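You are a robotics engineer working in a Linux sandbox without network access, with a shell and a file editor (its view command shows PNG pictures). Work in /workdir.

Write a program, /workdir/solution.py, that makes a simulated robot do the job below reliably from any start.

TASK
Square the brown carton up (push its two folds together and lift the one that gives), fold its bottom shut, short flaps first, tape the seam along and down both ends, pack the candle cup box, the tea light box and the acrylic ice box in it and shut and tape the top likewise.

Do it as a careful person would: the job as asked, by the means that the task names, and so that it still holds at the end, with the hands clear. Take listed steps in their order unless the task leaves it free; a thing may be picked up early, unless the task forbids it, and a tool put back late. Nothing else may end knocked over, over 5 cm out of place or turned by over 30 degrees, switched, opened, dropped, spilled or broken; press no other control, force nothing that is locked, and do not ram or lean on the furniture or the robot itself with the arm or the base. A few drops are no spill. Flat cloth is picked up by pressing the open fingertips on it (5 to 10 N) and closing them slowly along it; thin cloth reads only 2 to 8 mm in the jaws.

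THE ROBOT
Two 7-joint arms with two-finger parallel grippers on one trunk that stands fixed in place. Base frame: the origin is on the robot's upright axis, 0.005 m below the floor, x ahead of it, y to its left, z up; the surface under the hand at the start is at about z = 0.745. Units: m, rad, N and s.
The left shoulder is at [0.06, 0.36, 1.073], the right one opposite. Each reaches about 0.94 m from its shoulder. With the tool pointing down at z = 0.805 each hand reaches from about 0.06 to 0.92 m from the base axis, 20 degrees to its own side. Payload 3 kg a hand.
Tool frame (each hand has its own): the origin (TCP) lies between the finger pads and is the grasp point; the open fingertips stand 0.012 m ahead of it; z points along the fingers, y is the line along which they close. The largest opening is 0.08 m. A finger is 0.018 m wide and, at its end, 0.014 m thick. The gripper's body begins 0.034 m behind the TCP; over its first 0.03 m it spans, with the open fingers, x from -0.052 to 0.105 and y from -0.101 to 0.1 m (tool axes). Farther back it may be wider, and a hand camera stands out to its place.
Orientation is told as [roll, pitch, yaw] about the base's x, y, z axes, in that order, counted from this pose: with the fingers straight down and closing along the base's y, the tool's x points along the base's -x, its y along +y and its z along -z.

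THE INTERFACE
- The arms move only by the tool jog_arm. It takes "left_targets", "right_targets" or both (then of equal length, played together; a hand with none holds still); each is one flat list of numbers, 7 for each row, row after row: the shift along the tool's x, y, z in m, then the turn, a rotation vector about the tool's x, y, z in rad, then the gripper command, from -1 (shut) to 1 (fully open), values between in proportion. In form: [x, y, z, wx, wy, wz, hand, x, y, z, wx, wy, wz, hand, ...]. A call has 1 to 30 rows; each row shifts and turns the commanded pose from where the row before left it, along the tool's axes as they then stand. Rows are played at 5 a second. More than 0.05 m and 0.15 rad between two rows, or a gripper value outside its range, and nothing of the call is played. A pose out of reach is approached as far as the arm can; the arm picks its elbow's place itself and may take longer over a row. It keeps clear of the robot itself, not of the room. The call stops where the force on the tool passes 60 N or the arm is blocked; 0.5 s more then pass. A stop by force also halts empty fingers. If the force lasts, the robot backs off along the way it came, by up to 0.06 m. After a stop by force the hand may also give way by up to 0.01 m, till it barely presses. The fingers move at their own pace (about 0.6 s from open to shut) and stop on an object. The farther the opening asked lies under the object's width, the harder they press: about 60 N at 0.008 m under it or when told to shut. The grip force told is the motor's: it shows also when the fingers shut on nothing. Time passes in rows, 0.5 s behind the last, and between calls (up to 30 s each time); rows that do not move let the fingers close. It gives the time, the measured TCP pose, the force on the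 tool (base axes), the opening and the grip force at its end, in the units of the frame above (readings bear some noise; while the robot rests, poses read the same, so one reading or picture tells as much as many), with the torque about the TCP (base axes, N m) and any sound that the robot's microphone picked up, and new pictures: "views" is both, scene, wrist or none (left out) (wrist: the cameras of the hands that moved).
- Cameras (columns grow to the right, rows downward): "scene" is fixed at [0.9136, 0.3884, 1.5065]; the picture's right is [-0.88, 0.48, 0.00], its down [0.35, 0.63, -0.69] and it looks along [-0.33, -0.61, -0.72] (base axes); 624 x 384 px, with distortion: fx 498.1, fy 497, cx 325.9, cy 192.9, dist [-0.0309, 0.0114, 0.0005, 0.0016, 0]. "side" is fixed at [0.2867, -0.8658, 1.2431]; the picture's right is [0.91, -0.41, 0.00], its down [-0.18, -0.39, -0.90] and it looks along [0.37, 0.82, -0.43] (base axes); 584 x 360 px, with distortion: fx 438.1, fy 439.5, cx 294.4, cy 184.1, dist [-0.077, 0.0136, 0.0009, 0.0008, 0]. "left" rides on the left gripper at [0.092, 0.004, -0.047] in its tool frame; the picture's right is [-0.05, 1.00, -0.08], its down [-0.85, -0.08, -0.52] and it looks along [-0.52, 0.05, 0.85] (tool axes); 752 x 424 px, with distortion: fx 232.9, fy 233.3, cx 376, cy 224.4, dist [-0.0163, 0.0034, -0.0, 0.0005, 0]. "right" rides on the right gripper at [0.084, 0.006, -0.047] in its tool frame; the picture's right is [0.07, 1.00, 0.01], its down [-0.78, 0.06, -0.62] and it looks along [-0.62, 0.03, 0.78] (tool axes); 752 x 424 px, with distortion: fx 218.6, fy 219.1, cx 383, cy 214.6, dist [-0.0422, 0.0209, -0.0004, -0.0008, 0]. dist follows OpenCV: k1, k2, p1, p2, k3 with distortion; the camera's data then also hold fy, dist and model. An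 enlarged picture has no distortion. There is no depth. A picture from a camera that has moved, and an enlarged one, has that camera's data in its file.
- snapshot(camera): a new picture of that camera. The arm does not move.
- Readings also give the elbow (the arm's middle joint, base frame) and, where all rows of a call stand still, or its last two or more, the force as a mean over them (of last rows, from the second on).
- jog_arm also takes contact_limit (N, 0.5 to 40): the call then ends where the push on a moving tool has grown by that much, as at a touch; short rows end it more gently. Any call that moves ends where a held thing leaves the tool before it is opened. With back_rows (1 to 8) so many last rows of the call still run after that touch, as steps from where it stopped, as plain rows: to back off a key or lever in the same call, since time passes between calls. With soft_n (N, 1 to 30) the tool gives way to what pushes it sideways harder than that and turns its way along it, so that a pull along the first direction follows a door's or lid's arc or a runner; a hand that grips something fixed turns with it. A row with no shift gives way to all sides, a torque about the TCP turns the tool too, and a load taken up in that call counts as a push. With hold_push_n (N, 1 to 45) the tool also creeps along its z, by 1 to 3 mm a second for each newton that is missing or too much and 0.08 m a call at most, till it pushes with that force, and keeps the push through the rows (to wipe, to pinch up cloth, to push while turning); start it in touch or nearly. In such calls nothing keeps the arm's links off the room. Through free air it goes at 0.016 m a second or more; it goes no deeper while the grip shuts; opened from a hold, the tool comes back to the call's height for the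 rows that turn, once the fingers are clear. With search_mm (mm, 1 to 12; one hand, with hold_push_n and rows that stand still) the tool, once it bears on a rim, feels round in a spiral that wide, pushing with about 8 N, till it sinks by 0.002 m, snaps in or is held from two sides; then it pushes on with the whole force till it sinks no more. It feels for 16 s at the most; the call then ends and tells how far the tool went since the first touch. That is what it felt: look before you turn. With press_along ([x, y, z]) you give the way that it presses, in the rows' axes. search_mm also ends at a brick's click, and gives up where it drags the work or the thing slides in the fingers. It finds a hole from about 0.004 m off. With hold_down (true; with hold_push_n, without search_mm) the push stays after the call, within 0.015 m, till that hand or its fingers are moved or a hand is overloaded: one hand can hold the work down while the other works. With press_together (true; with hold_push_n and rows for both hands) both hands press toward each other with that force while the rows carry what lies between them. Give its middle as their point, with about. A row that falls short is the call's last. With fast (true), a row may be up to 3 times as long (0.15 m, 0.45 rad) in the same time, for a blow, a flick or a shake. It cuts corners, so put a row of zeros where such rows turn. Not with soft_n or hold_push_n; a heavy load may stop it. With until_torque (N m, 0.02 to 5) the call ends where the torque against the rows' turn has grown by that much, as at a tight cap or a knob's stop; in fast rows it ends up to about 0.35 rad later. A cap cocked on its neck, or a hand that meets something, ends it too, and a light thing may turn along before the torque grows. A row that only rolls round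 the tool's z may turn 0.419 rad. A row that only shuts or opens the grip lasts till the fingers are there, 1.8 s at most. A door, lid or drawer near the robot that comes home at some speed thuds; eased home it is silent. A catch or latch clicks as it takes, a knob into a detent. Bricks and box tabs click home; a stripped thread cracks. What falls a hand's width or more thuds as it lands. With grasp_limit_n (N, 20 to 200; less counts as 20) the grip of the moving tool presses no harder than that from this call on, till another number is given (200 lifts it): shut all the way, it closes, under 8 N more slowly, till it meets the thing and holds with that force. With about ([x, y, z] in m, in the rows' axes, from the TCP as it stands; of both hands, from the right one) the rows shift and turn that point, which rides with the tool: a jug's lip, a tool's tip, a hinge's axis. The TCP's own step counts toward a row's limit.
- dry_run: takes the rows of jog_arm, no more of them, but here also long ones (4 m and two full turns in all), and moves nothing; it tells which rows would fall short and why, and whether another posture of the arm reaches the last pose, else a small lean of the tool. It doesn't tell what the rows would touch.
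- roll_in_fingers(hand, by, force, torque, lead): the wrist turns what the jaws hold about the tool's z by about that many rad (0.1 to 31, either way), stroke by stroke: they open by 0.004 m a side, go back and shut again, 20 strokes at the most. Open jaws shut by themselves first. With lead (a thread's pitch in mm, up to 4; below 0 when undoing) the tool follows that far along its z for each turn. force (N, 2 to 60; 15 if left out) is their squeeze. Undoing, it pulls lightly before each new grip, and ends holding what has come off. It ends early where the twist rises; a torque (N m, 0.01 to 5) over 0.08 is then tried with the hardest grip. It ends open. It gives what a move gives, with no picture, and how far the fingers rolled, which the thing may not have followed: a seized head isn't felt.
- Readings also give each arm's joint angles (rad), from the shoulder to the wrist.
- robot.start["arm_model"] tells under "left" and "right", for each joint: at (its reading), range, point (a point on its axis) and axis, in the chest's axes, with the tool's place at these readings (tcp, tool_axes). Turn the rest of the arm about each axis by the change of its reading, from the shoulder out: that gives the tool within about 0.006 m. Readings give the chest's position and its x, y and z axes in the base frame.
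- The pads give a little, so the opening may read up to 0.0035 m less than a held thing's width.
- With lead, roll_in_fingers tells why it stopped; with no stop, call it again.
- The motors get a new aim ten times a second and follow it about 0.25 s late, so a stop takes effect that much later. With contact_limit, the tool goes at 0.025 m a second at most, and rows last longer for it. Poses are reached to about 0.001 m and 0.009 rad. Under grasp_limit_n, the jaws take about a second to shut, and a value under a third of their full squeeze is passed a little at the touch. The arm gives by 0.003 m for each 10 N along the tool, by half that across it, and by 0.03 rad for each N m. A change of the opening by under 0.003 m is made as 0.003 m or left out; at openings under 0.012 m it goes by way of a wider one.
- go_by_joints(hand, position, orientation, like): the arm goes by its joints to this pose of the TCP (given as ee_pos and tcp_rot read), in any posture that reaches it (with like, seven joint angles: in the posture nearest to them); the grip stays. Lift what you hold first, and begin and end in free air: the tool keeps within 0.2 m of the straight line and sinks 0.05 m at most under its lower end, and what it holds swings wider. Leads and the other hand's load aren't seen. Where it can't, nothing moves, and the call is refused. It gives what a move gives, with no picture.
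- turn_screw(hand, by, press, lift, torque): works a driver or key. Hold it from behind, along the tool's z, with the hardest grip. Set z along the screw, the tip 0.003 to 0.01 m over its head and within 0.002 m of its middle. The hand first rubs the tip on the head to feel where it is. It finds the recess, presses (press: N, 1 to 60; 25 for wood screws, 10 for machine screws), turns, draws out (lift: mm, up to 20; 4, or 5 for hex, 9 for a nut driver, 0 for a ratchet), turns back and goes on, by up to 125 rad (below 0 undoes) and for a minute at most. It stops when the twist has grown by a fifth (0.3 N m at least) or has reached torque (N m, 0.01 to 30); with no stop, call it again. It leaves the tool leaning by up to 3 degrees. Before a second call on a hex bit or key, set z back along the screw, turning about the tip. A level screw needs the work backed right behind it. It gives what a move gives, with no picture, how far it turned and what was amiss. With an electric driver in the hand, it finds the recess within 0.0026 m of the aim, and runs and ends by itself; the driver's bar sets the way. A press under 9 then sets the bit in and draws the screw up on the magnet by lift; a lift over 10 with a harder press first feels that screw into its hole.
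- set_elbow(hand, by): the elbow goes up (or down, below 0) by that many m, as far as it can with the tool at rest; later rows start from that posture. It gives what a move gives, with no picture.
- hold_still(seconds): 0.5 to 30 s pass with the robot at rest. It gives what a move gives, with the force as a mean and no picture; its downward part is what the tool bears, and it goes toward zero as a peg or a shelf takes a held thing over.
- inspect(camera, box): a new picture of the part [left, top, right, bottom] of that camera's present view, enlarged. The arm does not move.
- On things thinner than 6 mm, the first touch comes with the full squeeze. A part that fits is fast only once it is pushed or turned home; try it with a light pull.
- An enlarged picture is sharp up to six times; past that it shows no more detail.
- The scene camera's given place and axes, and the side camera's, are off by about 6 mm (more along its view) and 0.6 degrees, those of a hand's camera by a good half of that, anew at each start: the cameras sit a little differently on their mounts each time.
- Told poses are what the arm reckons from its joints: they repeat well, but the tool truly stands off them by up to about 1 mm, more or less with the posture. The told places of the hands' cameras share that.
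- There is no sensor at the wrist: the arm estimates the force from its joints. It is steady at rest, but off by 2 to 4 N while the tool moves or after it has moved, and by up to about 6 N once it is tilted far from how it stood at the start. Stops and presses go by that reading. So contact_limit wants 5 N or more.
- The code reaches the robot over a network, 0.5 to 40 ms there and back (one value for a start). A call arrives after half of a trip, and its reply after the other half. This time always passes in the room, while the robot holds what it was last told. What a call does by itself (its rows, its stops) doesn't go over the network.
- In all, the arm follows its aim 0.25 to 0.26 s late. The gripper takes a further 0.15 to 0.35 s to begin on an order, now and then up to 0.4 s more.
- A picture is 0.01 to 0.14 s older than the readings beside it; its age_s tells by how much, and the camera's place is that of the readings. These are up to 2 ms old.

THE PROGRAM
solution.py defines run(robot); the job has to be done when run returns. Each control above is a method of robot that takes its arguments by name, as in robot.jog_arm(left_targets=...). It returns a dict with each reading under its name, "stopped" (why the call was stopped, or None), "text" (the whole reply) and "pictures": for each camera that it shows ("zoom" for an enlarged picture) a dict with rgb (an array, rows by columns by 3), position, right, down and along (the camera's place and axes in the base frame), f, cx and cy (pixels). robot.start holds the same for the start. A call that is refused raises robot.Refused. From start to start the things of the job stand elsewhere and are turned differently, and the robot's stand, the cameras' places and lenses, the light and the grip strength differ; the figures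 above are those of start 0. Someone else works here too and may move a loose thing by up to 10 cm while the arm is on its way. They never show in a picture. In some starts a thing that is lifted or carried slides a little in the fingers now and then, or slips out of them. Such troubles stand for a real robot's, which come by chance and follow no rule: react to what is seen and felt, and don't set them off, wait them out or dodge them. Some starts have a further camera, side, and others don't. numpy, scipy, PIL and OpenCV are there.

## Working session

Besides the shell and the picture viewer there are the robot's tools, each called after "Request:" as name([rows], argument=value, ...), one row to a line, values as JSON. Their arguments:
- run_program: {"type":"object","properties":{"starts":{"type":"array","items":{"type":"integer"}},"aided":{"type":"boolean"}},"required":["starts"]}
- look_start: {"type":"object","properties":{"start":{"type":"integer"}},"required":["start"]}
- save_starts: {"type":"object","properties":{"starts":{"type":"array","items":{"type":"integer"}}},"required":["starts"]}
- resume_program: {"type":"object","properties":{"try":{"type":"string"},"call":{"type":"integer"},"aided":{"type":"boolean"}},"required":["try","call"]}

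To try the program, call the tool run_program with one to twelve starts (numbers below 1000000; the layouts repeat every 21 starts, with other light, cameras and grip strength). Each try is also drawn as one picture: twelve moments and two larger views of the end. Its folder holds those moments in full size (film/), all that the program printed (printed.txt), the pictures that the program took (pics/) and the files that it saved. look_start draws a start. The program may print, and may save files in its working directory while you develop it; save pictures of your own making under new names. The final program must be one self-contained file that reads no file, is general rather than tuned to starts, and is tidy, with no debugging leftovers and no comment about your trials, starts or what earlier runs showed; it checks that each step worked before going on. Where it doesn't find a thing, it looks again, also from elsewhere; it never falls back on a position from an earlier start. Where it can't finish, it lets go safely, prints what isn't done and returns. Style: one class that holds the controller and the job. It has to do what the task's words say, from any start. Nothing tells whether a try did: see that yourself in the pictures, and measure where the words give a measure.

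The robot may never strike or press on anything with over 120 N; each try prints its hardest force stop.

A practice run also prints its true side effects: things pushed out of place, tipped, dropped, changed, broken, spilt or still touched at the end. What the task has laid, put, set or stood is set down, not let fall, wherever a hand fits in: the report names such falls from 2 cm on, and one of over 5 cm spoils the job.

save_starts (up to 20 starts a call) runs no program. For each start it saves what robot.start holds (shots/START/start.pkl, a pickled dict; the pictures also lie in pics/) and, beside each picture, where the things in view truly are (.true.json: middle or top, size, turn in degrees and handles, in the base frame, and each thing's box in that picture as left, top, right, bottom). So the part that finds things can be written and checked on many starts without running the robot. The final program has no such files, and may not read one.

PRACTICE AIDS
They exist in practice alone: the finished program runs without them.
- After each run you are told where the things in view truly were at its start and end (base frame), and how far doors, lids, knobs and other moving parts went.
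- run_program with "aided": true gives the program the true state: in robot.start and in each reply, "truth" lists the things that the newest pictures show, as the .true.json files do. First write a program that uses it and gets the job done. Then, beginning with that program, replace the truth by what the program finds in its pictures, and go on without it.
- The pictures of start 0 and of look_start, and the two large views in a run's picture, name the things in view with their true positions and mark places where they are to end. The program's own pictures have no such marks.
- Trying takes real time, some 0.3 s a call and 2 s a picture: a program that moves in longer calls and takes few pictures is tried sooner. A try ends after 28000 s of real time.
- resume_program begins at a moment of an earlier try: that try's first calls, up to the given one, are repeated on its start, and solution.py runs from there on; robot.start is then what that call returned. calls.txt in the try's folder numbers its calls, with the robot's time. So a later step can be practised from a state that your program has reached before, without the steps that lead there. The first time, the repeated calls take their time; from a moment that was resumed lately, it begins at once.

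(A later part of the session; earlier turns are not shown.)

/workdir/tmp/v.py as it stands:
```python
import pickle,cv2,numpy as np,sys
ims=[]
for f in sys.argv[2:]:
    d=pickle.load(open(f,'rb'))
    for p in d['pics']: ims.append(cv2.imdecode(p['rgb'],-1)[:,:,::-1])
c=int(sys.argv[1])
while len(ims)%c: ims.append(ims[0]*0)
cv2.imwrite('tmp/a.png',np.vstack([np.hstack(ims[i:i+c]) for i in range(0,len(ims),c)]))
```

```bash
cd /workdir && cat src/a_head.py src/a_poses.py
```

```text
"""Erects a flat carton, tapes its bottom, packs three boxes into it and tapes its top."""
import re
from contextlib import suppress
from itertools import islice, product
from types import SimpleNamespace

import cv2
import numpy as np
from scipy.optimize import minimize
from scipy.spatial.transform import Rotation

X, Y, UP = np.eye(3)
DOWN = np.diag([-1.0, 1.0, -1.0])
NOWHERE = np.zeros((0, 3))
HANDS = ("left", "right")
SIDE = {"left": 1.0, "right": -1.0}
OTHER = {"left": "right", "right": "left"}
OPEN, SHUT, LEAST_STEP = 1.0, -1.0, 0.003
ARM, TABLE = 0.715, 0.743
ATTEMPTS, MOST_CALLS = 5, 30
REST = [0.0, -0.3, 0.0, 2.4, 0.0, 1.0, 0.0]
# Where the left hand looks round from: x, y, z, turn inward and tilt. The right hand mirrors it.
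SURVEY = ((0.48, 0.2, 1.16, 0, -12), (0.72, 0.25, 1.1, 0, 0), (0.6, 0.17, 1.13, 85, -8), (0.6, 0.14, 1.13, 165, -15))

# The carton, in metres: wall lengths, hinge heights over its middle, flaps.
LENGTH, WIDTH, BOARD = 0.19, 0.135, 0.0035
LONG_HINGE, SHORT_HINGE, FLAP = 0.0503, 0.046, 0.0675
TO_FLAP_TIPS, TO_SHUT_FACE = 0.119, 0.0538
FLAT = 2.0
# Opening it: the angle between its walls, how far the hands press past the folds, and the lean of each hand.
OPENING = ((FLAT, -0.02, 10, 20), (FLAT, 0, 10, 20), (FLAT, 0.018, 10, 20), (6, 0.018, 10, 20), (15, 0.012, 10, 20),
           (30, 0.007, 10, 20), (45, 0.005, 12, 25), (60, 0.001, 25, 30), (72, 0.001, 31, 30), (83, 0.001, 31, 30))
# Pushing a flap: its fold, how far from its hinge it is touched, and the hand's lean.
# The pads meet the flap squarely as long as they can: slanted, they slip, and the light carton slides away.
PUSHING = ((-62, 0.05, 62), (-25, 0.044, 84), (0, 0.044, 84), (15, 0.043, 74), (30, 0.043, 62), (45, 0.0385, 57),
           (60, 0.03, 57), (90, 0.027, 57), (105, 0.024, 57), (130, 0.021, 55))
# Bending flaps outward and easing them back: their splay, and how far the carton is lifted by them.
SPLAYING = ((45, 0), (60, 0.01), (75, 0.03), (90, 0.05), (107, 0.08), (90, 0.06), (70, 0.03), (55, 0.01), (55, 0.001))
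# Rolling the tape on: places along the seam, and the slope of the gun there.
SEAM = ((0.08, 10), (0.055, 10), (0.025, 10), (-0.005, 10), (-0.025, -5), (-0.045, -18), (-0.065, -32), (-0.085, -45))
# The roller's outermost places: along the seam, over the carton's middle, and the slope of the gun.
TAPE_CORNERS = ((0.14, 0.1, 10), (0.14, 0.007, 10), (-0.085, 0.062, -45), (-0.12, 0.064, -65), (-0.11, 0.005, -65))

BOXES = {
    "candle cup box": (0.115, 0.052, 0.042),
    "tea light box": (0.12, 0.042, 0.038),
    "acrylic ice box": (0.075, 0.05, 0.04),
}
# Where each goes, along the carton from its middle and over the table, and the roll and the pitch of the hand that
# sets it there: rolled, the hand dips deeper into the opening.
PACKING = {
    "candle cup box": (0.0365, 0.042, 15, 12),
    "tea light box": (-0.0365, 0.043, -15, 12),
    "acrylic ice box": (0.025, 0.0705, 0, 0),
}
# The leans along a box with which a hand may grip it, and the angles by which the gun may droop in the fingers.
PITCHES, DROOPS = (0, -22, 22), (0, 7, 14, 21)

# Colours, as Lab's a and b over its lightness.
TINTS = {"candle cup box": (0.0, 0.0), "tea light box": (-0.26, -0.14), "acrylic ice box": (0.33, -0.39),
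         "tape gun": (0.68, 0.47), "leaflet": (0.0, 0.05)}
CELL = 0.003
SETTING, SQUEEZE, HANDLE = 7, 0.005, 0.022
HOLDING_FORCE, ROLLING_FORCE = 20, 8

# Points over a hand's body, camera and neck in the tool frame, and over the end of a forearm from the wrist's joint.
HAND = np.array([*product((-0.045, 0.03), (-0.101, -0.05, 0, 0.05, 0.101), (-0.034, -0.07, -0.11)),
                 *product((0.074, 0.111), (-0.022, 0.022), (-0.05, -0.086)),
                 *((*rim, z) for rim in ((0.06, 0), (0, 0.06), (-0.06, 0), (0, -0.06))
                   for z in (-0.16, -0.2, -0.24, -0.29))])
FOREARM = np.array([*product((0.04, -0.05, -0.14), (-0.045, 0.04, 0.125), (-0.04, 0.04))])
# The camera and the edges of a fingertip in the tool frame; three places on the tape gun, from where it is gripped.
CAMERA = np.array([0.088, 0.0, -0.047])
FINGERTIP = np.array([[0.0065, 0, 0.012], [-0.0065, 0, 0.012], [0.009, 0, 0.0095], [-0.009, 0, 0.0095]])
ROLL_TOP = np.array([0.074, 0.0275, 0.0245])
ROLLER = np.array([0.1807, -0.0327, 0.0])
SIDE_PLATE = np.array([0.14, -0.01, -0.029])
# The corners of the gun's side plate. The ways in which it may rest after a fall: its roll, its pitch and its height.
PLATE = np.array([(x, y, -0.029) for x, y in ((0, -0.015), (0, 0.041), (0.103, 0.041), (0.182, -0.028),
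                                              (0.175, -0.038), (0.13, -0.027))])
GUN_RESTS = ((0, 0, 0.029), (180, 0, 0.029), (-90, -21, 0.05), (90, -7, 0.024))


def require(condition, complaint):
    if not condition:
        raise RuntimeError(complaint)


def first(entry):
    return entry[0]


# ---------------------------------------------------------------------- geometry

def length(v):
    return np.linalg.norm(v, axis=-1)


def unit(v):
    return v / length(v)[..., None]


def cos(degrees):
    return np.cos(np.radians(degrees))


def sin(degrees):
    return np.sin(np.radians(degrees))


def wrap(degrees, period=360):
    return (degrees + period / 2) % period - period / 2


def heading(degrees):
    return np.array([cos(degrees), sin(degrees), 0.0])


def bearing(v):
    return np.degrees(np.arctan2(v @ Y, v @ X))


def turn(axis, degrees):
    return Rotation.from_rotvec(np.radians(degrees) * np.asarray(axis, float)).as_matrix()


def frame(z, x):
    """The axes whose z is given and whose x lies nearest to the given one."""
    z = unit(z)
    x = unit(x - z * (x @ z))
    return np.column_stack([x, np.cross(z, x), z])


def slant(out, degrees):
    """The upright, leant toward `out`."""
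    return UP * cos(degrees) + out * sin(degrees)


def lean(out, degrees):
    """A tool that points down, its wrist and its camera leant toward `out`."""
    return frame(-slant(out, degrees), slant(out, degrees + 90))


def touching(point, normal, axes):
    """The tool position at which the fingertips touch a plane at `point`."""
    tip = axes[:, 2] * 0.012
    return point - tip + normal * (tip @ normal - min(FINGERTIP @ axes.T @ normal))


def jaws(opening):
    return float(np.clip(opening / 0.04 - 1, -1, 1))


def back_from(pose, distance):
    return (pose[0] - pose[1][:, 2] * distance, *pose[1:])


def raised(pose, height):
    return (pose[0] + UP * height, *pose[1:])


def alike(pose, other):
    return length(pose[0] - other[0]) < 0.02 and Rotation.from_matrix(pose[1].T @ other[1]).magnitude() < 0.15


# ---------------------------------------------------------------------- the arms

def shoulder(hand):
    return np.array([0.06, 0.36 * SIDE[hand], 1.073])


def nearer_hands(item):
    return sorted(HANDS, key=lambda hand: length(shoulder(hand) - item.middle))


def wrist(hand, position, axes):
    """Where the wrist's joint stands from the shoulder."""
    flange = position - axes[:, 2] * 0.21 - shoulder(hand)
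    return flange - 0.088 * unit(flange - axes[:, 2] * (flange @ axes[:, 2:]))


def middle_roll(hand, position):
    return bearing(position - shoulder(hand)) - 45 * SIDE[hand]


def roll_of(hand, position, axes):
    """By how many degrees the tool is rolled from the middle of the wrist's range."""
    return wrap(bearing(np.cross(axes[:, 1], UP) - axes[:, 0]) - middle_roll(hand, position))


def swing_and_roll(hand, position, axes, before):
    """Splits an orientation into a tilt and a roll that stays in the wrist's range, or close to the roll before."""
    normal = np.cross(-UP, axes[:, 2])
    tilt = normal / max(np.linalg.norm(normal), 1e-9) * np.arccos(np.clip(-axes[2, 2], -1, 1))
    roll = np.radians(middle_roll(hand, position) + roll_of(hand, position, axes))
    step = wrap(roll - before, 2 * np.pi)
    return np.r_[tilt, before + step if abs(step) < 0.4 else roll]


def forearm(joint):
    """The direction of the forearm that brings the wrist's joint to its place."""
    reach = length(joint)[..., None]
    slope = np.arcsin(joint[..., 2:] / reach) - np.arccos(np.minimum((reach + 0.0476 / reach) / 0.786, 1)) - 0.21
    return unit(joint * [1, 1, 0]) * np.cos(slope) + UP * np.sin(slope)


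def strain(hand, position, axes):
    """How near a pose comes to the other hand's home or to an end of the reach, the wrist's bend or its roll.
    At the end it is 1."""
    joint = wrist(hand, position, axes)
    reach, sideways = length(joint) / ARM, unit(np.cross(UP, joint))
    bend = np.cross(forearm(joint), sideways) @ axes[:, 2] - (sideways @ axes[:, 2]) ** 2
    roll = abs(roll_of(hand, position, axes)) / (190 + 32 * axes[2, 2])
    across = 0.73 - SIDE[hand] * (position - axes[:, 2] * 0.1) @ Y
    return np.max([across, reach, 1.24 - reach, 0.78 + 0.4 * bend, 0.7 + 0.3 * roll], axis=0)


def arm_points(hand, position, axes, grip=OPEN):
    """Points over the outside of a hand and its forearm, the twelve of the fingers first."""
    fingers = [(x, side * (0.02 * (grip + 1) + y), z) for side in (-1, 1) for x in (-0.009, 0.009)
               for y, z in ((0, 0.012), (0.014, 0.012), (0.02, -0.012))]
    joint = wrist(hand, position, axes)
    ahead = forearm(joint)
    hinge = unit(np.cross(ahead, axes[:, 2]))
    strut = (shoulder(hand) + joint)[..., None, :] + FOREARM @ np.stack([ahead, hinge, np.cross(ahead, hinge)], axis=-2)
    return np.concatenate([position[..., None, :] + np.r_[fingers, HAND] @ axes.T, strut], axis=-2)


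# ---------------------------------------------------------------------- poses of the hands

def opening(carton, angle, press, prop_lean, lift_lean):
    """Both hands at the folds of the lying carton: one props the fold on the table, the other lifts the one
    that gives."""
    along, edge = heading(carton.yaw), FINGERTIP[3]
    prop, lifter = HANDS if along[1] < 0 else HANDS[::-1]
    low = carton.middle - along * LENGTH / 2
    high = carton.middle + along * LENGTH / 2 + slant(along, 90 - angle) * WIDTH
    prop_axes, lift_axes = lean(-along, prop_lean), lean(along, lift_lean)
    height = 0.0155 * sin(prop_lean) + 0.0025 * cos(prop_lean) + 0.0004 - BOARD
    steep = angle > 50
    inward = press / 2 + steep * (height * cos(angle) - BOARD) / sin(angle)
    return {prop: (low + UP * height + along * inward - prop_axes @ edge, prop_axes, jaws(0.04)),
            lifter: (high - unit(high - low) * press / 2 + steep * (UP * 0.003 - along * 0.002) - lift_axes @ edge,
                     lift_axes, jaws(0.04))}


def raising(carton, away=0.0):
    """The ways, (hand, pose), to take the bottom flap of the lying carton's uppermost wall, or to stand `away`
    from it."""
    along, bottom = heading(carton.yaw), heading(carton.yaw - 90)
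    hinge = carton.middle + slant(along, 90 - carton.angle) * WIDTH + bottom * (LONG_HINGE + away)
    return [(hand, (*on_flap(hinge - slant(bottom, 45) * 0.014, bottom, along * along[1] * SIDE[hand], 45), OPEN))
            for hand in HANDS]


def dangling(pose, carton, goal, height):
    """Where a hand's pose on that flap comes to when the carton hangs so high over a goal."""
    out, camera = heading(goal.yaw + 90), turn(UP, goal.yaw - carton.yaw) @ pose[1][:, 0]
    return hinge_of(goal, out) + UP * (0.054 + height), frame(-slant(out, 5 + 83 * height), camera)


def sides(carton, long):
    """The outward direction of the long or the short wall that faces each hand."""
    out = heading(carton.yaw + 90 + (0 if long else carton.angle))
    toward = out if long else heading(carton.yaw)
    return {hand: out * np.copysign(SIDE[hand], (out @ toward) * toward[1] * SIDE[hand]) for hand in HANDS}


def hinge_of(carton, out):
    """The middle of the upper hinge of the wall that faces `out`."""
    along, across = heading(carton.yaw), heading(carton.yaw + carton.angle)
    if abs(out @ along) < 0.1:
        return carton.middle + across * np.sign(out @ across) * WIDTH / 2 + UP * LONG_HINGE
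    return carton.middle + along * np.sign(out @ along) * LENGTH / 2 + UP * SHORT_HINGE


def held_flaps(carton, long):
    """For each hand its flap: the hinge, the outward direction and the side of the hand's camera."""
    return {hand: (hinge_of(carton, out), out, np.cross(UP, out) * SIDE[hand])
            for hand, out in sides(carton, long).items()}


def on_flap(hinge, out, camera, splay, tilt=None):
    """A hand that holds a flap which is splayed outward by so many degrees."""
    return hinge + slant(out, splay) * 0.05, frame(-slant(out, splay if tilt is None else tilt), camera)


def bending(flaps, splay, lift):
    return {hand: raised(on_flap(*flap, splay), lift) for hand, flap in flaps.items()}


def flap_index(carton, out):
    return int(np.argmax([heading(carton.yaw + side + wall) @ out
                          for side in (-90, 90) for wall in (carton.angle, 180)]))


def near_flap(carton):
    """The outward direction of the open flap that faces the robot, or else the left."""
    outs = [out for long in (False, True) for out in sides(carton, long).values()]
    return min(outs, key=lambda out: out @ [1, -0.5, 0] + (carton.folds[flap_index(carton, out)] > 20))


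def far_side(carton):
    """The outward direction of the long wall that faces away from the robot."""
    return heading(wrap(carton.yaw + 90, 180))


def swivelling(carton, goal, by):
    """The carton's near flap at steps along a turn and a slide to a goal."""
    out, flaps = near_flap(carton), []
    for step in between(carton, changed(carton, middle=goal, yaw=carton.yaw + by)):
        turned = turn(UP, step.yaw - carton.yaw) @ out
        flaps.append((hinge_of(step, turned), turned, np.cross(turned, UP)))
    return flaps


def on_face(carton, out, fold, radius, axes):
    """A hand whose fingertips touch the outside of a flap that is folded inward by so many degrees."""
    normal = slant(out, 90 - fold)
    return touching(hinge_of(carton, out) + slant(out, -fold) * radius + normal * BOARD, normal, axes), axes, jaws(0.07)


def pushing(carton, outs, fold, away=0.0):
    """Hands that push their flaps in from the side, or stand `away` from them."""
    folds, radii, leans = np.transpose(PUSHING)
    return {hand: back_from(on_face(carton, out, fold, np.interp(fold, folds, radii),
                                    lean(out, np.interp(fold, folds, leans))), away)
            for hand, out in outs.items()}


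def pressing(carton, out):
    """The poses through which a hand presses a half folded long flap home from above."""
    return [on_face(carton, out, fold, 0.046, frame(-slant(out, 18), -out)) for fold in (35, 52, 67, 84, 100)]


def bracing(carton, hand):
    """The poses through which a hand presses its half folded long flap home with one finger, till the other one
    stands against the wall below."""
    hinge, out, camera = held_flaps(carton, True)[hand]
    axes, gap = frame(-slant(out, 35), camera), 0.057
    edge = axes[:, 2] * 0.012 + slant(out, -55) * gap / 2
    return [(hinge + slant(out, -fold) * 0.0445 + slant(out, 90 - fold) * BOARD - edge, axes, jaws(gap))
            for fold in (35, 52, 67, 84, 98)]


def trapping(carton, fold, height, away=0.0):
    """The left hand on the side edge of the far long flap, or `away` from it; the right one's open fingertips so high
    over both short flaps."""
    out, side = far_side(carton), np.cross(UP, far_side(carton))
    flap = slant(out, -fold)
    edge = hinge_of(carton, out) + flap * 0.061 + side * (LENGTH / 2 - 0.013)
    return {"left": back_from((edge, frame(-side - flap * 0.15, -flap)), away),
            "right": (carton.middle - out * 0.03 + UP * (SHORT_HINGE + BOARD + 0.012 + height), frame(-UP, -out), OPEN)}


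def clasping(carton, lift, turned, squeeze):
    """Both hands with their fingertips on the long walls of the carton, which is lifted and turned end over end."""
    outs, poses = sides(carton, True), {}
    for hand, out in outs.items():
        axes = turn(outs["left"], turned) @ lean(out, 77 + 26 * turned / 180)
        spot = carton.middle + UP * (lift - 0.009) + out * (WIDTH / 2 + BOARD - squeeze)
        poses[hand] = touching(spot, out, axes), axes, OPEN
    return poses


def shifting(carton):
    """The hands that take a standing carton along: one at an open flap if there is one, or else both at its walls."""
    if min(carton.folds) < 20:
        return {"left": on_flap(*swivelling(carton, carton.middle, 0)[0], 20)}
    return clasping(carton, 0.02, 2 * carton.lower_fold, -0.03)


def seam(carton):
    """The direction of the seam, away from the robot."""
    return heading(wrap(carton.yaw, 180))


def rolling(carton, along, up, slope):
    """The tape gun with its roller at a place of the carton's section along the seam."""
    ahead = seam(carton)
    axes = frame(np.cross(ahead, UP), -slant(ahead, slope))
    return changed(thing("tape gun", carton.middle + ahead * along + UP * up - axes @ ROLLER), frame=axes)


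def grips(item, pitches):
    """The ways, (hand, pose), to grip the tape gun by its handle or a box across its width. Where any grip will do,
    a gun that points toward the robot is gripped the other way round."""
    along = heading(item.yaw)
    if item.name == "tape gun":
        position = item.middle + UP * 0.001 - along * 0.02 * bool(item.roll)
        averted = pitches == PITCHES and abs(roll_of("right", position, frame(-UP, -along))) > 140
        return [("right", (position, frame(-UP, along if averted else -along), jaws(0.055)))]
    _, width, height = item.size
    poses = [(item.middle + UP * (height / 2 - 0.015) + slant(way, pitch) * 0.012, frame(-slant(way, pitch), -way),
              jaws(width + 0.016)) for way in (along, -along) for pitch in pitches]
    return [(hand, pose) for pose in poses for hand in HANDS]


def on_roll(gun, short, tilt, gap):
    """The way to set the edge of the right hand's far pad on the gun's roll, so far short of its middle."""
    roll = gun.middle + axes_of(gun) @ (ROLL_TOP * [1, 1, cos(gun.roll)])
    out = unit((roll - shoulder("right")) * [1, 1, 0])
    axes = frame(-slant(out, -tilt), np.cross(out, UP))
    return "right", (roll - out * short - axes @ [0, -gap / 2, 0.012], axes, jaws(gap))


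def tipping(gun, table):
    """The ways, (hand, poses), to take an upright gun by the top of its roll and lean it toward its side plate."""
    along, axes = heading(gun.yaw), axes_of(gun)
    foot = np.r_[(gun.middle + axes @ (ROLL_TOP * [1, 1, -1]))[:2], table]
    spins = [turn(along, -gun.roll * share) for share in np.linspace(0, 0.45, 6)]
    return [(hand, [(foot + spin @ (UP * 0.1 + axes[:, 2] * ROLL_TOP[2]), spin @ lean(out, 0)) for spin in spins])
            for hand in HANDS for out in (-along, along)]


def presses(item):
    """The ways, (hand, pose), to set fingertips on a thing's top. On the tape gun they reach as far as they can."""
    if item.name == "tape gun":
        ways = [on_roll(item, short, tilt, 0.05) for short in (0.022, 0.028, 0.034, 0.04) for tilt in (33, 38)]
        return [min(ways, key=lambda way: max(strain("right", *way[1][:2]), 0.992))]
    if item.name == "carton":
        spot, grip = item.middle + heading(item.yaw) * LENGTH / 2 + UP * 0.008, OPEN
        leans = product(range(0, 360, 45), (0, -18, 18))
    else:
        spot, grip = item.middle + UP * item.size[2] / 2, jaws(item.size[0] - 0.045)
        leans = product((90, 270), (0, -35, 35))
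    tools = [lean(heading(item.yaw + yaw), tilt) for yaw, tilt in leans]
    return [(hand, (touching(spot, UP, axes), axes, grip)) for axes in tools for hand in HANDS]


def leading(hand, poses):
    """How far the fingertips go ahead of the wrist's joint on their way through the poses."""
    steps = np.diff([*map(first, poses)], axis=0)
    return max((pose[0] - shoulder(hand) - wrist(hand, *pose[:2])) @ step / (length(step) + 0.001)
               for pose, step in zip(poses, steps))


def tows(item):
    """The ways, (hand, pose), to grip a thing from afar: by an end, or the tape gun between its roll and the boss
    on its hub."""
    if item.name == "carton":
        return []
    if item.name in BOXES:
        return [(hand, (position - unit(axes[:, 2] * [1, 1, 0]) * (item.size[0] / 2 - 0.022), axes, grip))
                for hand, (position, axes, grip) in grips(item, (-22, 22, 35))]
    back = -heading(item.yaw)
    ways = [("right", (item.middle + back * 0.095 + UP * 0.001, lean(back, tilt), jaws(0.055)))
            for tilt in (0, 12, 24, 32)]
    return ways + [on_roll(item, 0.0535 - 0.08 * cos(tilt), tilt, 0.08) for tilt in (14, 23)]


def carried(pose, item, goal):
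    """Where a hand's pose on a thing comes to when the thing is brought to a goal."""
    spin = axes_of(goal) @ axes_of(item).T
    return (goal.middle + spin @ (pose[0] - item.middle), spin @ pose[1], *pose[2:])


def room(hand, pose, blocks):
    """How much a pose has to spare, in the arm's reach and round the hand."""
    return np.minimum(ARM * (1 - strain(hand, *pose[:2])), clearance(arm_points(hand, *pose), blocks))


def toil(hand, pose, blocks):
    """Ranks poses: by their strain, unless they lack reach or room."""
    effort = max(strain(hand, *pose[:2]), 0.88)
    return effort ** 8 + 1000 * max(effort - 0.985, 0) - 200 * min(room(hand, pose, blocks), 0.005)


def most_room(ways, shifts, blocks):
    """The room that the best of the ways has, for each shift of these."""
    return np.max([room(hand, (pose[0] + shifts, *pose[1:]), blocks) for hand, pose in ways], axis=0)


def reach_to_spare(stages, shifts):
    """How much reach the arms have to spare through all stages, for each shift of these."""
    return ARM * (1 - np.max([strain(hand, pose[0] + shifts, pose[1])
                              for stage in stages for hand, pose in stage.items()], axis=0))


def taken_up(stages, items):
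    """Points, about a centimetre apart, over the hands at all stages and over the things."""
    points = np.concatenate([arm_points(hand, *pose) for stage in stages for hand, pose in stage.items()]
                            + [*map(outline, items)])
    return points[np.unique(np.round(points / 0.01), axis=0, return_index=True)[1]]


def leaving_room(options, count):
    """Of the options, (effort, thing at a place), the one that is easiest together with so many more apart from it."""
    options = sorted(options, key=first)[::len(options) // 700 + 1]
    efforts, rims = np.array([effort for effort, _ in options]), np.array([outline(item) for _, item in options])
    apart = free = np.array([clearance(rims, blocks_of([item])) > 0.042 for _, item in options])
    total = 1.01 * efforts
    for _ in range(count):
        further = np.where(free, efforts, 9)
        total, free = total + further.min(axis=1), free & apart[further.argmin(axis=1)]
    return options[total.argmin()][1]


def risk(*margins):
    """Grows steeply as any of the margins shrinks, and passes 1 before one is used up."""
    return sum(np.exp(-margin / 0.012) for margin in margins)
```

```bash
cd /workdir && cat src/d_plan.py src/j_job.py src/h_tape.py
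```

```text
    # ------------------------------------------------------------------ planning

    def on_table(self, points):
        """How far each point lies inside the table's edges."""
        return np.min([1 + 0 * points @ X] + [offset - points @ normal for normal, offset in self.table_edges], axis=0)

    def standing(self, place, yaw, shut, folds=0.0):
        """The squared carton as it would stand on its flaps' tips or on its shut bottom."""
        middle = np.r_[place[:2], self.table + (TO_SHUT_FACE if shut else TO_FLAP_TIPS)]
        return thing("carton", middle, yaw, lying=False, angle=90.0, folds=np.full(4, folds), lower_fold=90 * shut)

    def upended(self, carton):
        """The carton on its flaps' tips at the place of the work, turned the shortest way for work on the
        short flaps."""
        yaw = carton.yaw + wrap(self.work.yaws[False] - carton.yaw, 180)
        return changed(self.standing(self.work.place, yaw, False), angle=carton.angle)

    def ways_to_raise(self, carton, away):
        """The ways to the lying carton's flap of those hands that reach the place where it is to stand."""
        ways, goal = raising(carton, away), self.upended(carton)
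        return [(hand, pose) for hand, pose in ways
                if strain(hand, *dangling(pose, carton, goal, 0.06)) < 0.995] or ways

    def work_at(self, yaw, long, states):
        """The hands' outermost stages round a carton at the origin, and the room that this work takes up.
        Each state tells whether the carton stands on its shut bottom, and whether its upper end is being closed."""
        stages, items = [], []
        for shut, closing in states:
            carton = self.standing(np.zeros(2), yaw, shut, -55.0 * shut)
            stages += [{"left": on_flap(*flap, 12)} for flap in swivelling(carton, carton.middle, -90)[::3]]
            items += [changed(carton, yaw=yaw + by) for by in (0, 30, 60)]
            if shut:
                stages += [bending(held_flaps(carton, long), *stage) for stage in ((107, 0.08), (55, 0))]
            elif long:
                stages += [clasping(carton, *stage)
                           for stage in ((0, 0, -0.03), (0.06, 60, 0), (0.06, 120, 0), (-0.048, 180, -0.03))]
            if closing:
                guns = [rolling(carton, *place) for place in TAPE_CORNERS if long]
                stages += [pushing(carton, sides(carton, long), *stage) for stage in ((-62, 0.05), (-25, 0))]
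                stages += [trapping(carton, fold, 0, away)
                           for fold in (carton.folds[1], 60) for away in (0, 0.04) if not long]
                stages += [{"right": (gun.middle, gun.frame @ DOWN)} for gun in guns]
                items += guns
        return stages, taken_up(stages, items)

    def plan_work(self):
        """Chooses where the carton is to stand, and its yaws for work on the long and on the short flaps."""
        places, options = level_grid(X * 0.56, 10, 0.016).reshape(-1, 3), {True: [], False: []}
        states = (False, True), (True, False), (True, True)
        for long, yaw in ((True, 0), (True, 5), (True, 10), (False, -100), (False, -90), (False, -80)):
            stages, points = self.work_at(yaw, long, states[::2])
            leaflet, gun = (clearance(points + places[:, None], blocks_of([item])) for item in (self.leaflet, self.gun))
            cost = risk(reach_to_spare(stages, places), leaflet, self.on_table(places) - 0.11) + 0.1 * risk(gun.clip(0))
            options[long].append((cost + 0.004 * abs(wrap(yaw, 90)) + 0.5 * length(places - X * 0.56), yaw))
        best = sum(np.min([*map(first, choices)], axis=0) for choices in options.values()).argmin()
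        yaws = {long: min(choices, key=lambda choice: choice[0][best])[1] for long, choices in options.items()}
        ahead, whole = (np.concatenate([self.work_at(yaw, long, part)[1] for long, yaw in yaws.items()]) + places[best]
                        for part in (states[:2], states[::2]))
        self.work = SimpleNamespace(place=places[best], yaws=yaws, room_ahead=ahead, whole_room=whole,
                                    tall=self.standing(places[best], yaws[True], False, 45.0),
                                    splayed=self.standing(places[best], yaws[False], True, -55.0),
                                    gun=self.within_grasp(self.gun, [self.leaflet]))
        self.log("work")

    def plan_opening(self):
        """Chooses where the flat carton is to be opened. Returns it there, and the room that squaring it up takes."""
        flat, fixed, options = self.carton, blocks_of([self.leaflet, self.gun]), []
        shifts = level_grid(self.work.place - flat.middle * [1, 1, 0], 10, 0.02).reshape(-1, 3)
        gun_way = self.way_of_gun(self.leaflet)
        for by in range(-100, 101, 10):
            turned, ajar = (changed(flat, yaw=flat.yaw + by, angle=angle) for angle in (FLAT, 35))
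            stages, ways = [opening(turned, *stage) for stage in OPENING[::3]], self.ways_to_raise(ajar, 0.02)
            points = taken_up(stages + [dict(ways)], [turned])
            ends = flat.middle + heading(turned.yaw) * [[-0.095], [0.2]] + shifts[:, None]
            cost = risk(reach_to_spare(stages, shifts) - 0.01, most_room(ways, shifts, fixed) - 0.01,
                        clearance(points + shifts[:, None], fixed),
                        self.on_table(flat.middle + shifts) - 0.08, self.on_table(ends).min(axis=1) - 0.03)
            cost += 8 * (0.01 - self.apart(ajar, shifts, gun_way)).clip(0)
            options += [(effort, changed(turned, middle=flat.middle + shift), points + shift)
                        for effort, shift in zip(cost + 0.7 * length(shifts) + 0.001 * abs(by), shifts) if effort < 3]
        least = min(clearance(outline(flat), fixed), 0.01) - 0.003
        standing = [self.standing(self.work.place, yaw, True) for yaw in range(0, 180, 15)]
        for _, goal, points in sorted(options, key=first):
            if clearance(taken_up([], between(flat, goal)), fixed) > least:
                return goal, np.r_[points, taken_up([], standing)]
        raise RuntimeError("there is no room to open the carton")

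    def others(self, *items):
        names = [item.name for item in items]
        return [other for other in (self.leaflet, self.gun, self.carton, *self.boxes)
                if other and other.name not in names]

    def free_grips(self, item, pitches=PITCHES):
        return [way for way in grips(item, pitches) if room(*way, blocks_of(self.others(item))) > 0.002]

    def shifts_on_table(self, item, cells, cell):
        """The shifts that leave a thing safely on the table, and its outline after each."""
        shifts = level_grid(0 * X, cells, cell).reshape(-1, 3)
        rims = outline(item) + shifts[:, None]
        safe = self.on_table(rims).min(axis=1) > (0.005 if item.name in BOXES else -0.03)
        safe &= length((item.middle + shifts)[:, :2]) < 1.05
        return shifts[safe], rims[safe]

    def within_grasp(self, item, others, pitches=PITCHES):
        """The thing at the nearest place that it can slide to among the others, and where it is good to grip.
        It is turned only if need be."""
        solid = blocks_of(others)
        least = min(clearance(outline(item), solid), 0.006) - 0.002
        ways = [way for way in tows(item) + presses(item) if room(*way, solid) > -0.005] or presses(item)
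        for by in (0, 45, -45, 90, -90):
            turned = changed(item, yaw=item.yaw + by)
            shifts = self.shifts_on_table(turned, 30, 0.01)[0]
            ends = [(hand, carried(pose, item, turned)) for hand, pose in ways]
            cost = risk(most_room(grips(turned, pitches), shifts, solid) - 0.003) + 0.5 * length(shifts)
            cost += 0.2 * risk(most_room(ends, shifts, solid).clip(0))
            for share in np.linspace(0.1, 1, 10):
                rim = outline(changed(item, yaw=item.yaw + by * share))
                cost += clearance(rim + shifts[:, None] * share, solid) < least
            if cost.min(initial=1) < 1:
                return changed(turned, middle=item.middle + shifts[cost.argmin()])
        raise RuntimeError("the %s cannot be got at" % item.name)

    def uncovering(self, item, pitches):
        """The least shift of the squared carton that leaves room to grip a thing, or to slide one that is beyond grip.
        Failing this, one that leaves room to set it down elsewhere; else None."""
        carton = self.carton
        solid, rest = blocks_of(self.others(carton)), blocks_of(self.others(item, carton))
        ways = grips(item, pitches) if most_room(grips(item, PITCHES), 0, rest) > 0.002 else tows(item) + presses(item)
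        if most_room(ways, 0, rest + bulk(carton)) > 0.002 and not self.free_grips(item):
            return None
        shifts = self.shifts_on_table(changed(carton, folds=np.zeros(4)), 14, 0.015)[0]
        freed = np.max([np.minimum(clearance(arm_points(hand, *pose) - shifts[:, None], bulk(carton)) - 0.008,
                                   room(hand, pose, rest)) for hand, pose in ways], axis=0)
        points = taken_up([shifting(carton)], [carton])
        passing = np.min([clearance(points + shifts[:, None] * share, solid)
                          for share in np.linspace(0.2, 1, 5)], axis=0)
        stages = [shifting(carton), {nearer_hands(item)[0]: (carton.middle, DOWN)}]
        cost = risk(passing, reach_to_spare(stages, shifts), self.on_table(carton.middle + shifts) - 0.06)
        away = shifts @ unit(carton.middle - item.middle) * bool(self.free_grips(item))
        cost += np.minimum(risk(freed - 0.002), 1.15 - 4.5 * away.clip(0, 0.12))
        cost += 0.5 * length(shifts) + (length(shifts) < 0.021)
        return shifts[cost.argmin()] if cost.min() < 1 else None

    def moves_ahead(self, item, shifts):
        """How often a thing would have to be moved again before it is used, for each shift of these."""
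        work, fixed = self.work, [self.leaflet, self.work.gun if item.name in BOXES else None]
        upright = most_room(grips(item, PACKING.get(item.name, [0])[-1:]), shifts, blocks_of([work.splayed, *fixed]))
        hidden = [most_room(grips(item, PITCHES), shifts, blocks_of([carton, *fixed])) < 0.015
                  for carton in (work.tall, work.splayed)]
        in_the_way = np.minimum(self.apart(item, shifts, work.room_ahead), upright) < 0.015
        before_gun = risk((self.apart(item, shifts, work.gun_way) - 0.012).clip(0)) * (item.name in BOXES)
        return sum(hidden) + in_the_way + 3 * before_gun

    def apart(self, item, shifts, busy):
        return clearance(busy[busy[:, 2] < self.table + 0.08] - shifts[:, None], blocks_of([item]))

    def free_spot(self, item, busy, pitches):
        """The thing at a place that it can be lifted to and gripped at again, or None. That is clear of the busy points
        or, failing this, nearer the middle, where the other hand can take it on."""
        others, options = self.others(item), []
        solid, loose = blocks_of(others), blocks_of([other for other in others if other.name in (*BOXES, "tape gun")])
        for by in range(-90, 91, 30):
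            turned = changed(item, yaw=item.yaw + by)
            if item.name in BOXES:
                turned.middle = np.r_[item.middle[:2], self.table + item.size[2] / 2]
            shifts, rims = self.shifts_on_table(turned, 40, 0.015)
            cost = risk(clearance(rims, solid) - 0.005, clearance(rims, loose) - 0.03,
                        self.on_table(rims).min(axis=1) + 0.01)
            shifts, cost = shifts[cost < 1], cost[cost < 1]
            ways = [(hand, carried(pose, item, turned)) for hand, pose in self.free_grips(item)]
            cost += risk(most_room(ways, shifts, solid) - 0.003)
            shifts, cost = shifts[cost < 1], cost[cost < 1]
            margins = self.apart(turned, shifts, busy) - 0.012, most_room(grips(turned, pitches), shifts, solid) - 0.005
            parked = risk(*margins) + 0.5 * (length(shifts) + self.moves_ahead(turned, shifts))
            passed_on = 6 + 5 * length(item.middle + shifts - self.work.place)
            effort = np.where(np.min(margins, axis=0) > 0, parked, passed_on) + cost + 0.0003 * abs(by)
            options += [(value, changed(turned, middle=turned.middle + shift)) for value, shift in zip(effort, shifts)]
        least, spot = min(options, key=first, default=(6, item))
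        if least >= 6:
            return None if near(item, spot, 0.04, 360) else spot
        waiting = [box for box in self.boxes if box is not item and clearance(busy, blocks_of([box])) < 0.012]
        return leaving_room([option for option in options if option[0] < 6], len(waiting))

    # ------------------------------------------------------------------ the job

    def come_clear(self):
        """Lets go, sets down what is held and brings the hands clear."""
        self.aim, self.holding_down = {hand: self.pose(hand) for hand in HANDS}, False
        load = self.load
        if load and not self.has_load():
            self.load, self.slipped = None, load.item
            load.item.middle = np.r_[self.aim[load.hand][0][:2], load.item.middle[2]]
        free = [hand for hand in HANDS if not self.load or hand != load.hand]
        self.settle(free, OPEN)
        with suppress(RuntimeError):
            self.withdraw(free, 0.03)
        self.home(*free)
        if self.load:
            self.home(load.hand)
            self.set_down(changed(load.item), over=0.05, slack=0.06)
            self.home(load.hand)

    def recover(self):
        for _ in range(3):
            with suppress(RuntimeError, self.robot.Refused):
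                return self.come_clear()
        raise RuntimeError("the hands do not come clear")

    def insist(self, step, *arguments):
        """Takes a step; where that fails, lets go, looks again and takes it anew."""
        for attempt in range(1, ATTEMPTS + 1):
            try:
                if self.work and attempt > 1:
                    self.find(self.carton) if self.carton.lying else self.find_carton()
                    if self.squared and step != self.pack:
                        self.restore_carton()
                return step(*arguments)
            except (RuntimeError, self.robot.Refused) as trouble:
                print("Trouble:", trouble)
                self.log("trouble")
                self.recover()
                if attempt == ATTEMPTS:
                    raise

    def parts(self):
        long_flaps = [(self.trap_short_flaps,), (self.swivel, True), (self.fold_last_flap,)]
        return [
            ("finding the things and making room", [(self.survey,), (self.make_room_to_open,)]),
            ("squaring the carton up", [(self.open_up,), (self.fetch_gun,), (self.stand_up,), (self.shear,)]),
            ("folding the bottom shut", [(self.fold_short_flaps, 130), *long_flaps]),
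            ("taping the bottom", [(self.make_room_to_tape,), (self.tape,), (self.ready_gun,)]),
            ("turning the carton over",
             [(self.turn_over,), (self.splay, True), (self.swivel, False), (self.splay, False)]),
            *(("packing the " + name, [(self.pack, name)]) for name in PACKING),
            ("folding the top shut", [(self.restore_carton,), (self.fold_short_flaps, 105), *long_flaps]),
            ("taping the top", [(self.tape,)]),
            ("putting the tape gun back", [(self.put_gun_back,), (self.home, *HANDS)]),
        ]

    def run(self):
        parts = self.parts()
        try:
            while parts:
                for step in parts[0][1]:
                    self.insist(*step)
                parts.pop(0)
            print("The carton is packed, shut and taped.")
        except (RuntimeError, self.robot.Refused) as trouble:
            print("Stopped (%s). Not done: %s, and all that follows it." % (trouble, parts[0][0]))


    # ------------------------------------------------------------------ tape

    def hold_down(self, along, axes, opening):
        """Presses the left fingertips on the long flaps, so that they lie shut."""
        spot = self.carton.middle + seam(self.carton) * along + UP * TO_SHUT_FACE
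        pose = touching(spot, UP, axes), axes, jaws(opening)
        if self.holding_down:
            self.travel({"left": raised(pose, 0.07)})
        else:
            self.approach(self.carton, {"left": raised(pose, 0.07)})
        free = self.force("left")[2]
        self.move({"left": raised(pose, 0.005)}, speed=0.05)
        self.move({"left": raised(pose, -0.006)}, speed=0.02)
        self.shift(["left"], UP * 0.00035 * (self.force("left")[2] - free - HOLDING_FORCE), speed=0.02)
        self.holding_down = True
        self.log("holding")

    def roll(self, *places, speed=0.04):
        """Brings the gun's roller through places: along the seam, over the carton's middle, and the gun's slope."""
        way = []
        for place in places:
            count = int(abs(place[2] - self.roller[2]) / 5) + 1
            way += [self.holding(rolling(self.carton, *step))
                    for step in np.linspace(self.roller, place, count + 1)[1:]]
            self.roller = np.array(place)
        self.follow({"right": way + way[-1:] * 2}, speed=speed, spin=0.45)
        self.log("roll")

    def roller_place(self):
        position, axes = self.pose("right")
        offset = position + axes @ (self.load.offset + self.load.axes @ ROLLER) - self.carton.middle
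        return np.array([offset @ seam(self.carton), offset[2]])

    def press(self, normal, *places):
        """Rolls through places on a surface whose normal is given in the section. Tape sticks only under a firm
        roller, so each aim lies as far beyond where the roller stands as the arm gives under the rolling force."""
        direction = seam(self.carton) * normal[0] + UP * normal[1]
        for place in places:
            lever = np.cross(rolling(self.carton, *place).frame @ ROLLER, direction)
            beyond = 0.001 + ROLLING_FORCE * (0.00015 + 0.03 * lever @ lever)
            self.roll(place - np.r_[normal, 0] * ((place[:2] - self.roller_place()) @ normal + beyond))

    def feel(self, normal):
        """Brings the roller onto a surface."""
        direction = seam(self.carton) * normal[0] + UP * normal[1]
        free = self.force("right") @ direction
        for _ in range(6):
            self.press(normal, self.roller)
            if self.force("right") @ direction - free > 4 or "rip" in self.heard():
                return
        raise RuntimeError("the roller does not meet the carton")

    def straighten_gun(self):
        """The left hand looks at the hanging gun, and pushes it straight where it has drooped in the right
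        one's fingers."""
        load, ahead, (position, axes) = self.load, seam(self.carton), self.aim["right"]
        for _ in range(3):
            self.travel({"left": (self.carton.middle - ahead * 0.04 + UP * 0.34, lean(-ahead, 45), OPEN)})
            self.look_at_load("left", DROOPS)
            if load.axes[2, 0] < sin(2.5):
                return
            load.axes, tool = DOWN, lean(axes[:, 2], 70)
            plate = position + axes @ (load.offset + DOWN @ SIDE_PLATE - UP * 0.005)
            pose = touching(plate, axes[:, 2], tool), tool, jaws(0.014)
            before, away = ((pose[0] + axes[:, 2] * distance, *pose[1:]) for distance in (0.08, 0.16))
            self.follow({"left": [raised(away, 0.1), before]})
            self.follow({"left": [pose] * 3}, speed=0.04)
            self.log("straightened")
            self.follow({"left": [before, raised(away, 0.1)]})
        raise RuntimeError("the tape gun does not sit straight")

    def tape_far_end(self):
        self.roll((0.112, 0.005, 10))
        self.feel((1, 0))
        self.press((1, 0), *((0.1, height, 10) for height in (0.005, 0.024, 0.042)))
        self.roll((self.roller[0], 0.064, 10), (0.087, 0.064, 10))

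    def tape_seam(self):
        """Rolls along the seam, while the left hand changes from its near end to its far one."""
        left = sides(self.carton, True)["left"]
        places = [(along, 0.06, slope) for along, slope in SEAM]
        self.feel((0, 1))
        self.press((0, 1), *places[:4])
        self.shift(["left"], UP * 0.06, speed=0.1)
        self.move({"left": (self.aim["left"][0] + left * 0.2 + UP * 0.03, lean(left, 15), jaws(0.028))})
        self.press((0, 1), *places[4:])
        self.hold_down(0.06, lean(left, 15), 0.028)

    def tape_near_end(self):
        """Rolls down the near wall, from just under its edge, and tips the gun till its blade cuts the tape."""
        self.roll((-0.097, 0.061, -52), (-0.117, 0.064, -62), (-0.117, 0.034, -65), (-0.111, 0.034, -65), speed=0.025)
        self.feel((-1, 0))
        self.press((-1, 0), *((-0.1, height, -65) for height in (0.031, 0.018, 0.005, 0.002)))
        for slope in range(-54, -11, 6):
            self.roll((*self.roller[:2], slope))
            if "snap" in self.heard():
                break
        self.roll((-0.13, 0.01, slope))

    def check_tape(self):
        """Looks at the strip from several places, since glare hides a part of it from any one."""
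        carton, hand = self.carton, nearer_hands(self.carton)[0]
        views = self.find(carton)
        self.make_way(hand)
        for out in (seam(carton), -seam(carton)):
            views += self.look_from({hand: (carton.middle + out * 0.1 + UP * 0.15, lean(out, 0), OPEN)})
        contrast = np.max([tape_contrast(view, carton) for view in views], axis=0)
        self.log("taped", contrast)
        require(contrast.min() > 0.08, "the tape does not lie along the seam and down both ends")

    def lay_strip(self):
        """Lays one strip up the far end, along the seam and down the near end."""
        carton = self.carton
        self.ready_gun()
        self.restore_carton()
        self.take(self.gun, [self.gun], [0])
        self.roller = 0.14, 0.12, 10
        self.swing_gun(rolling(carton, *self.roller))
        self.straighten_gun()
        self.hold_down(-0.07, lean(-seam(carton), 20), 0.074)
        self.roll(self.roller, (0.14, 0.005, 10), speed=0.15)
        self.settle(["right"])
        self.aim["right"] = self.pose("right")
        self.tape_far_end()
        self.tape_seam()
        self.tape_near_end()
        self.holding_down, self.strip_cut, carton.folds[:] = False, True, 90
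        self.shift(["left"], UP * 0.08, speed=0.1)
        self.home("left")
        self.roll((-0.13, 0.15, -10), speed=0.15)
        self.swing_gun()
        self.set_down(changed(self.gun))

    def tape(self):
        """Lays a strip, unless an attempt that was cut short has laid one, and checks it."""
        if not self.strip_cut:
            self.lay_strip()
        self.strip_cut = False
        self.check_tape()
```

```bash
cd /workdir && ls runs/136_start171/ | grep -v pkl; ls runs/136_start171/film; python3 tmp/v.py 2 runs/136_start171/look_214.pkl runs/136_start171/look_217.pkl runs/136_start171/look_219.pkl runs/136_start171/look_241.pkl
```

```text
calls.txt
film
film.png
log.txt
pics
printed.txt
solution.py
00_0s.png
01_43s.png
02_83s.png
03_110s.png
04_145s.png
05_186s.png
06_252s.png
07_320s.png
08_440s.png
09_550s.png
10_724s.png
11_877s.png
```

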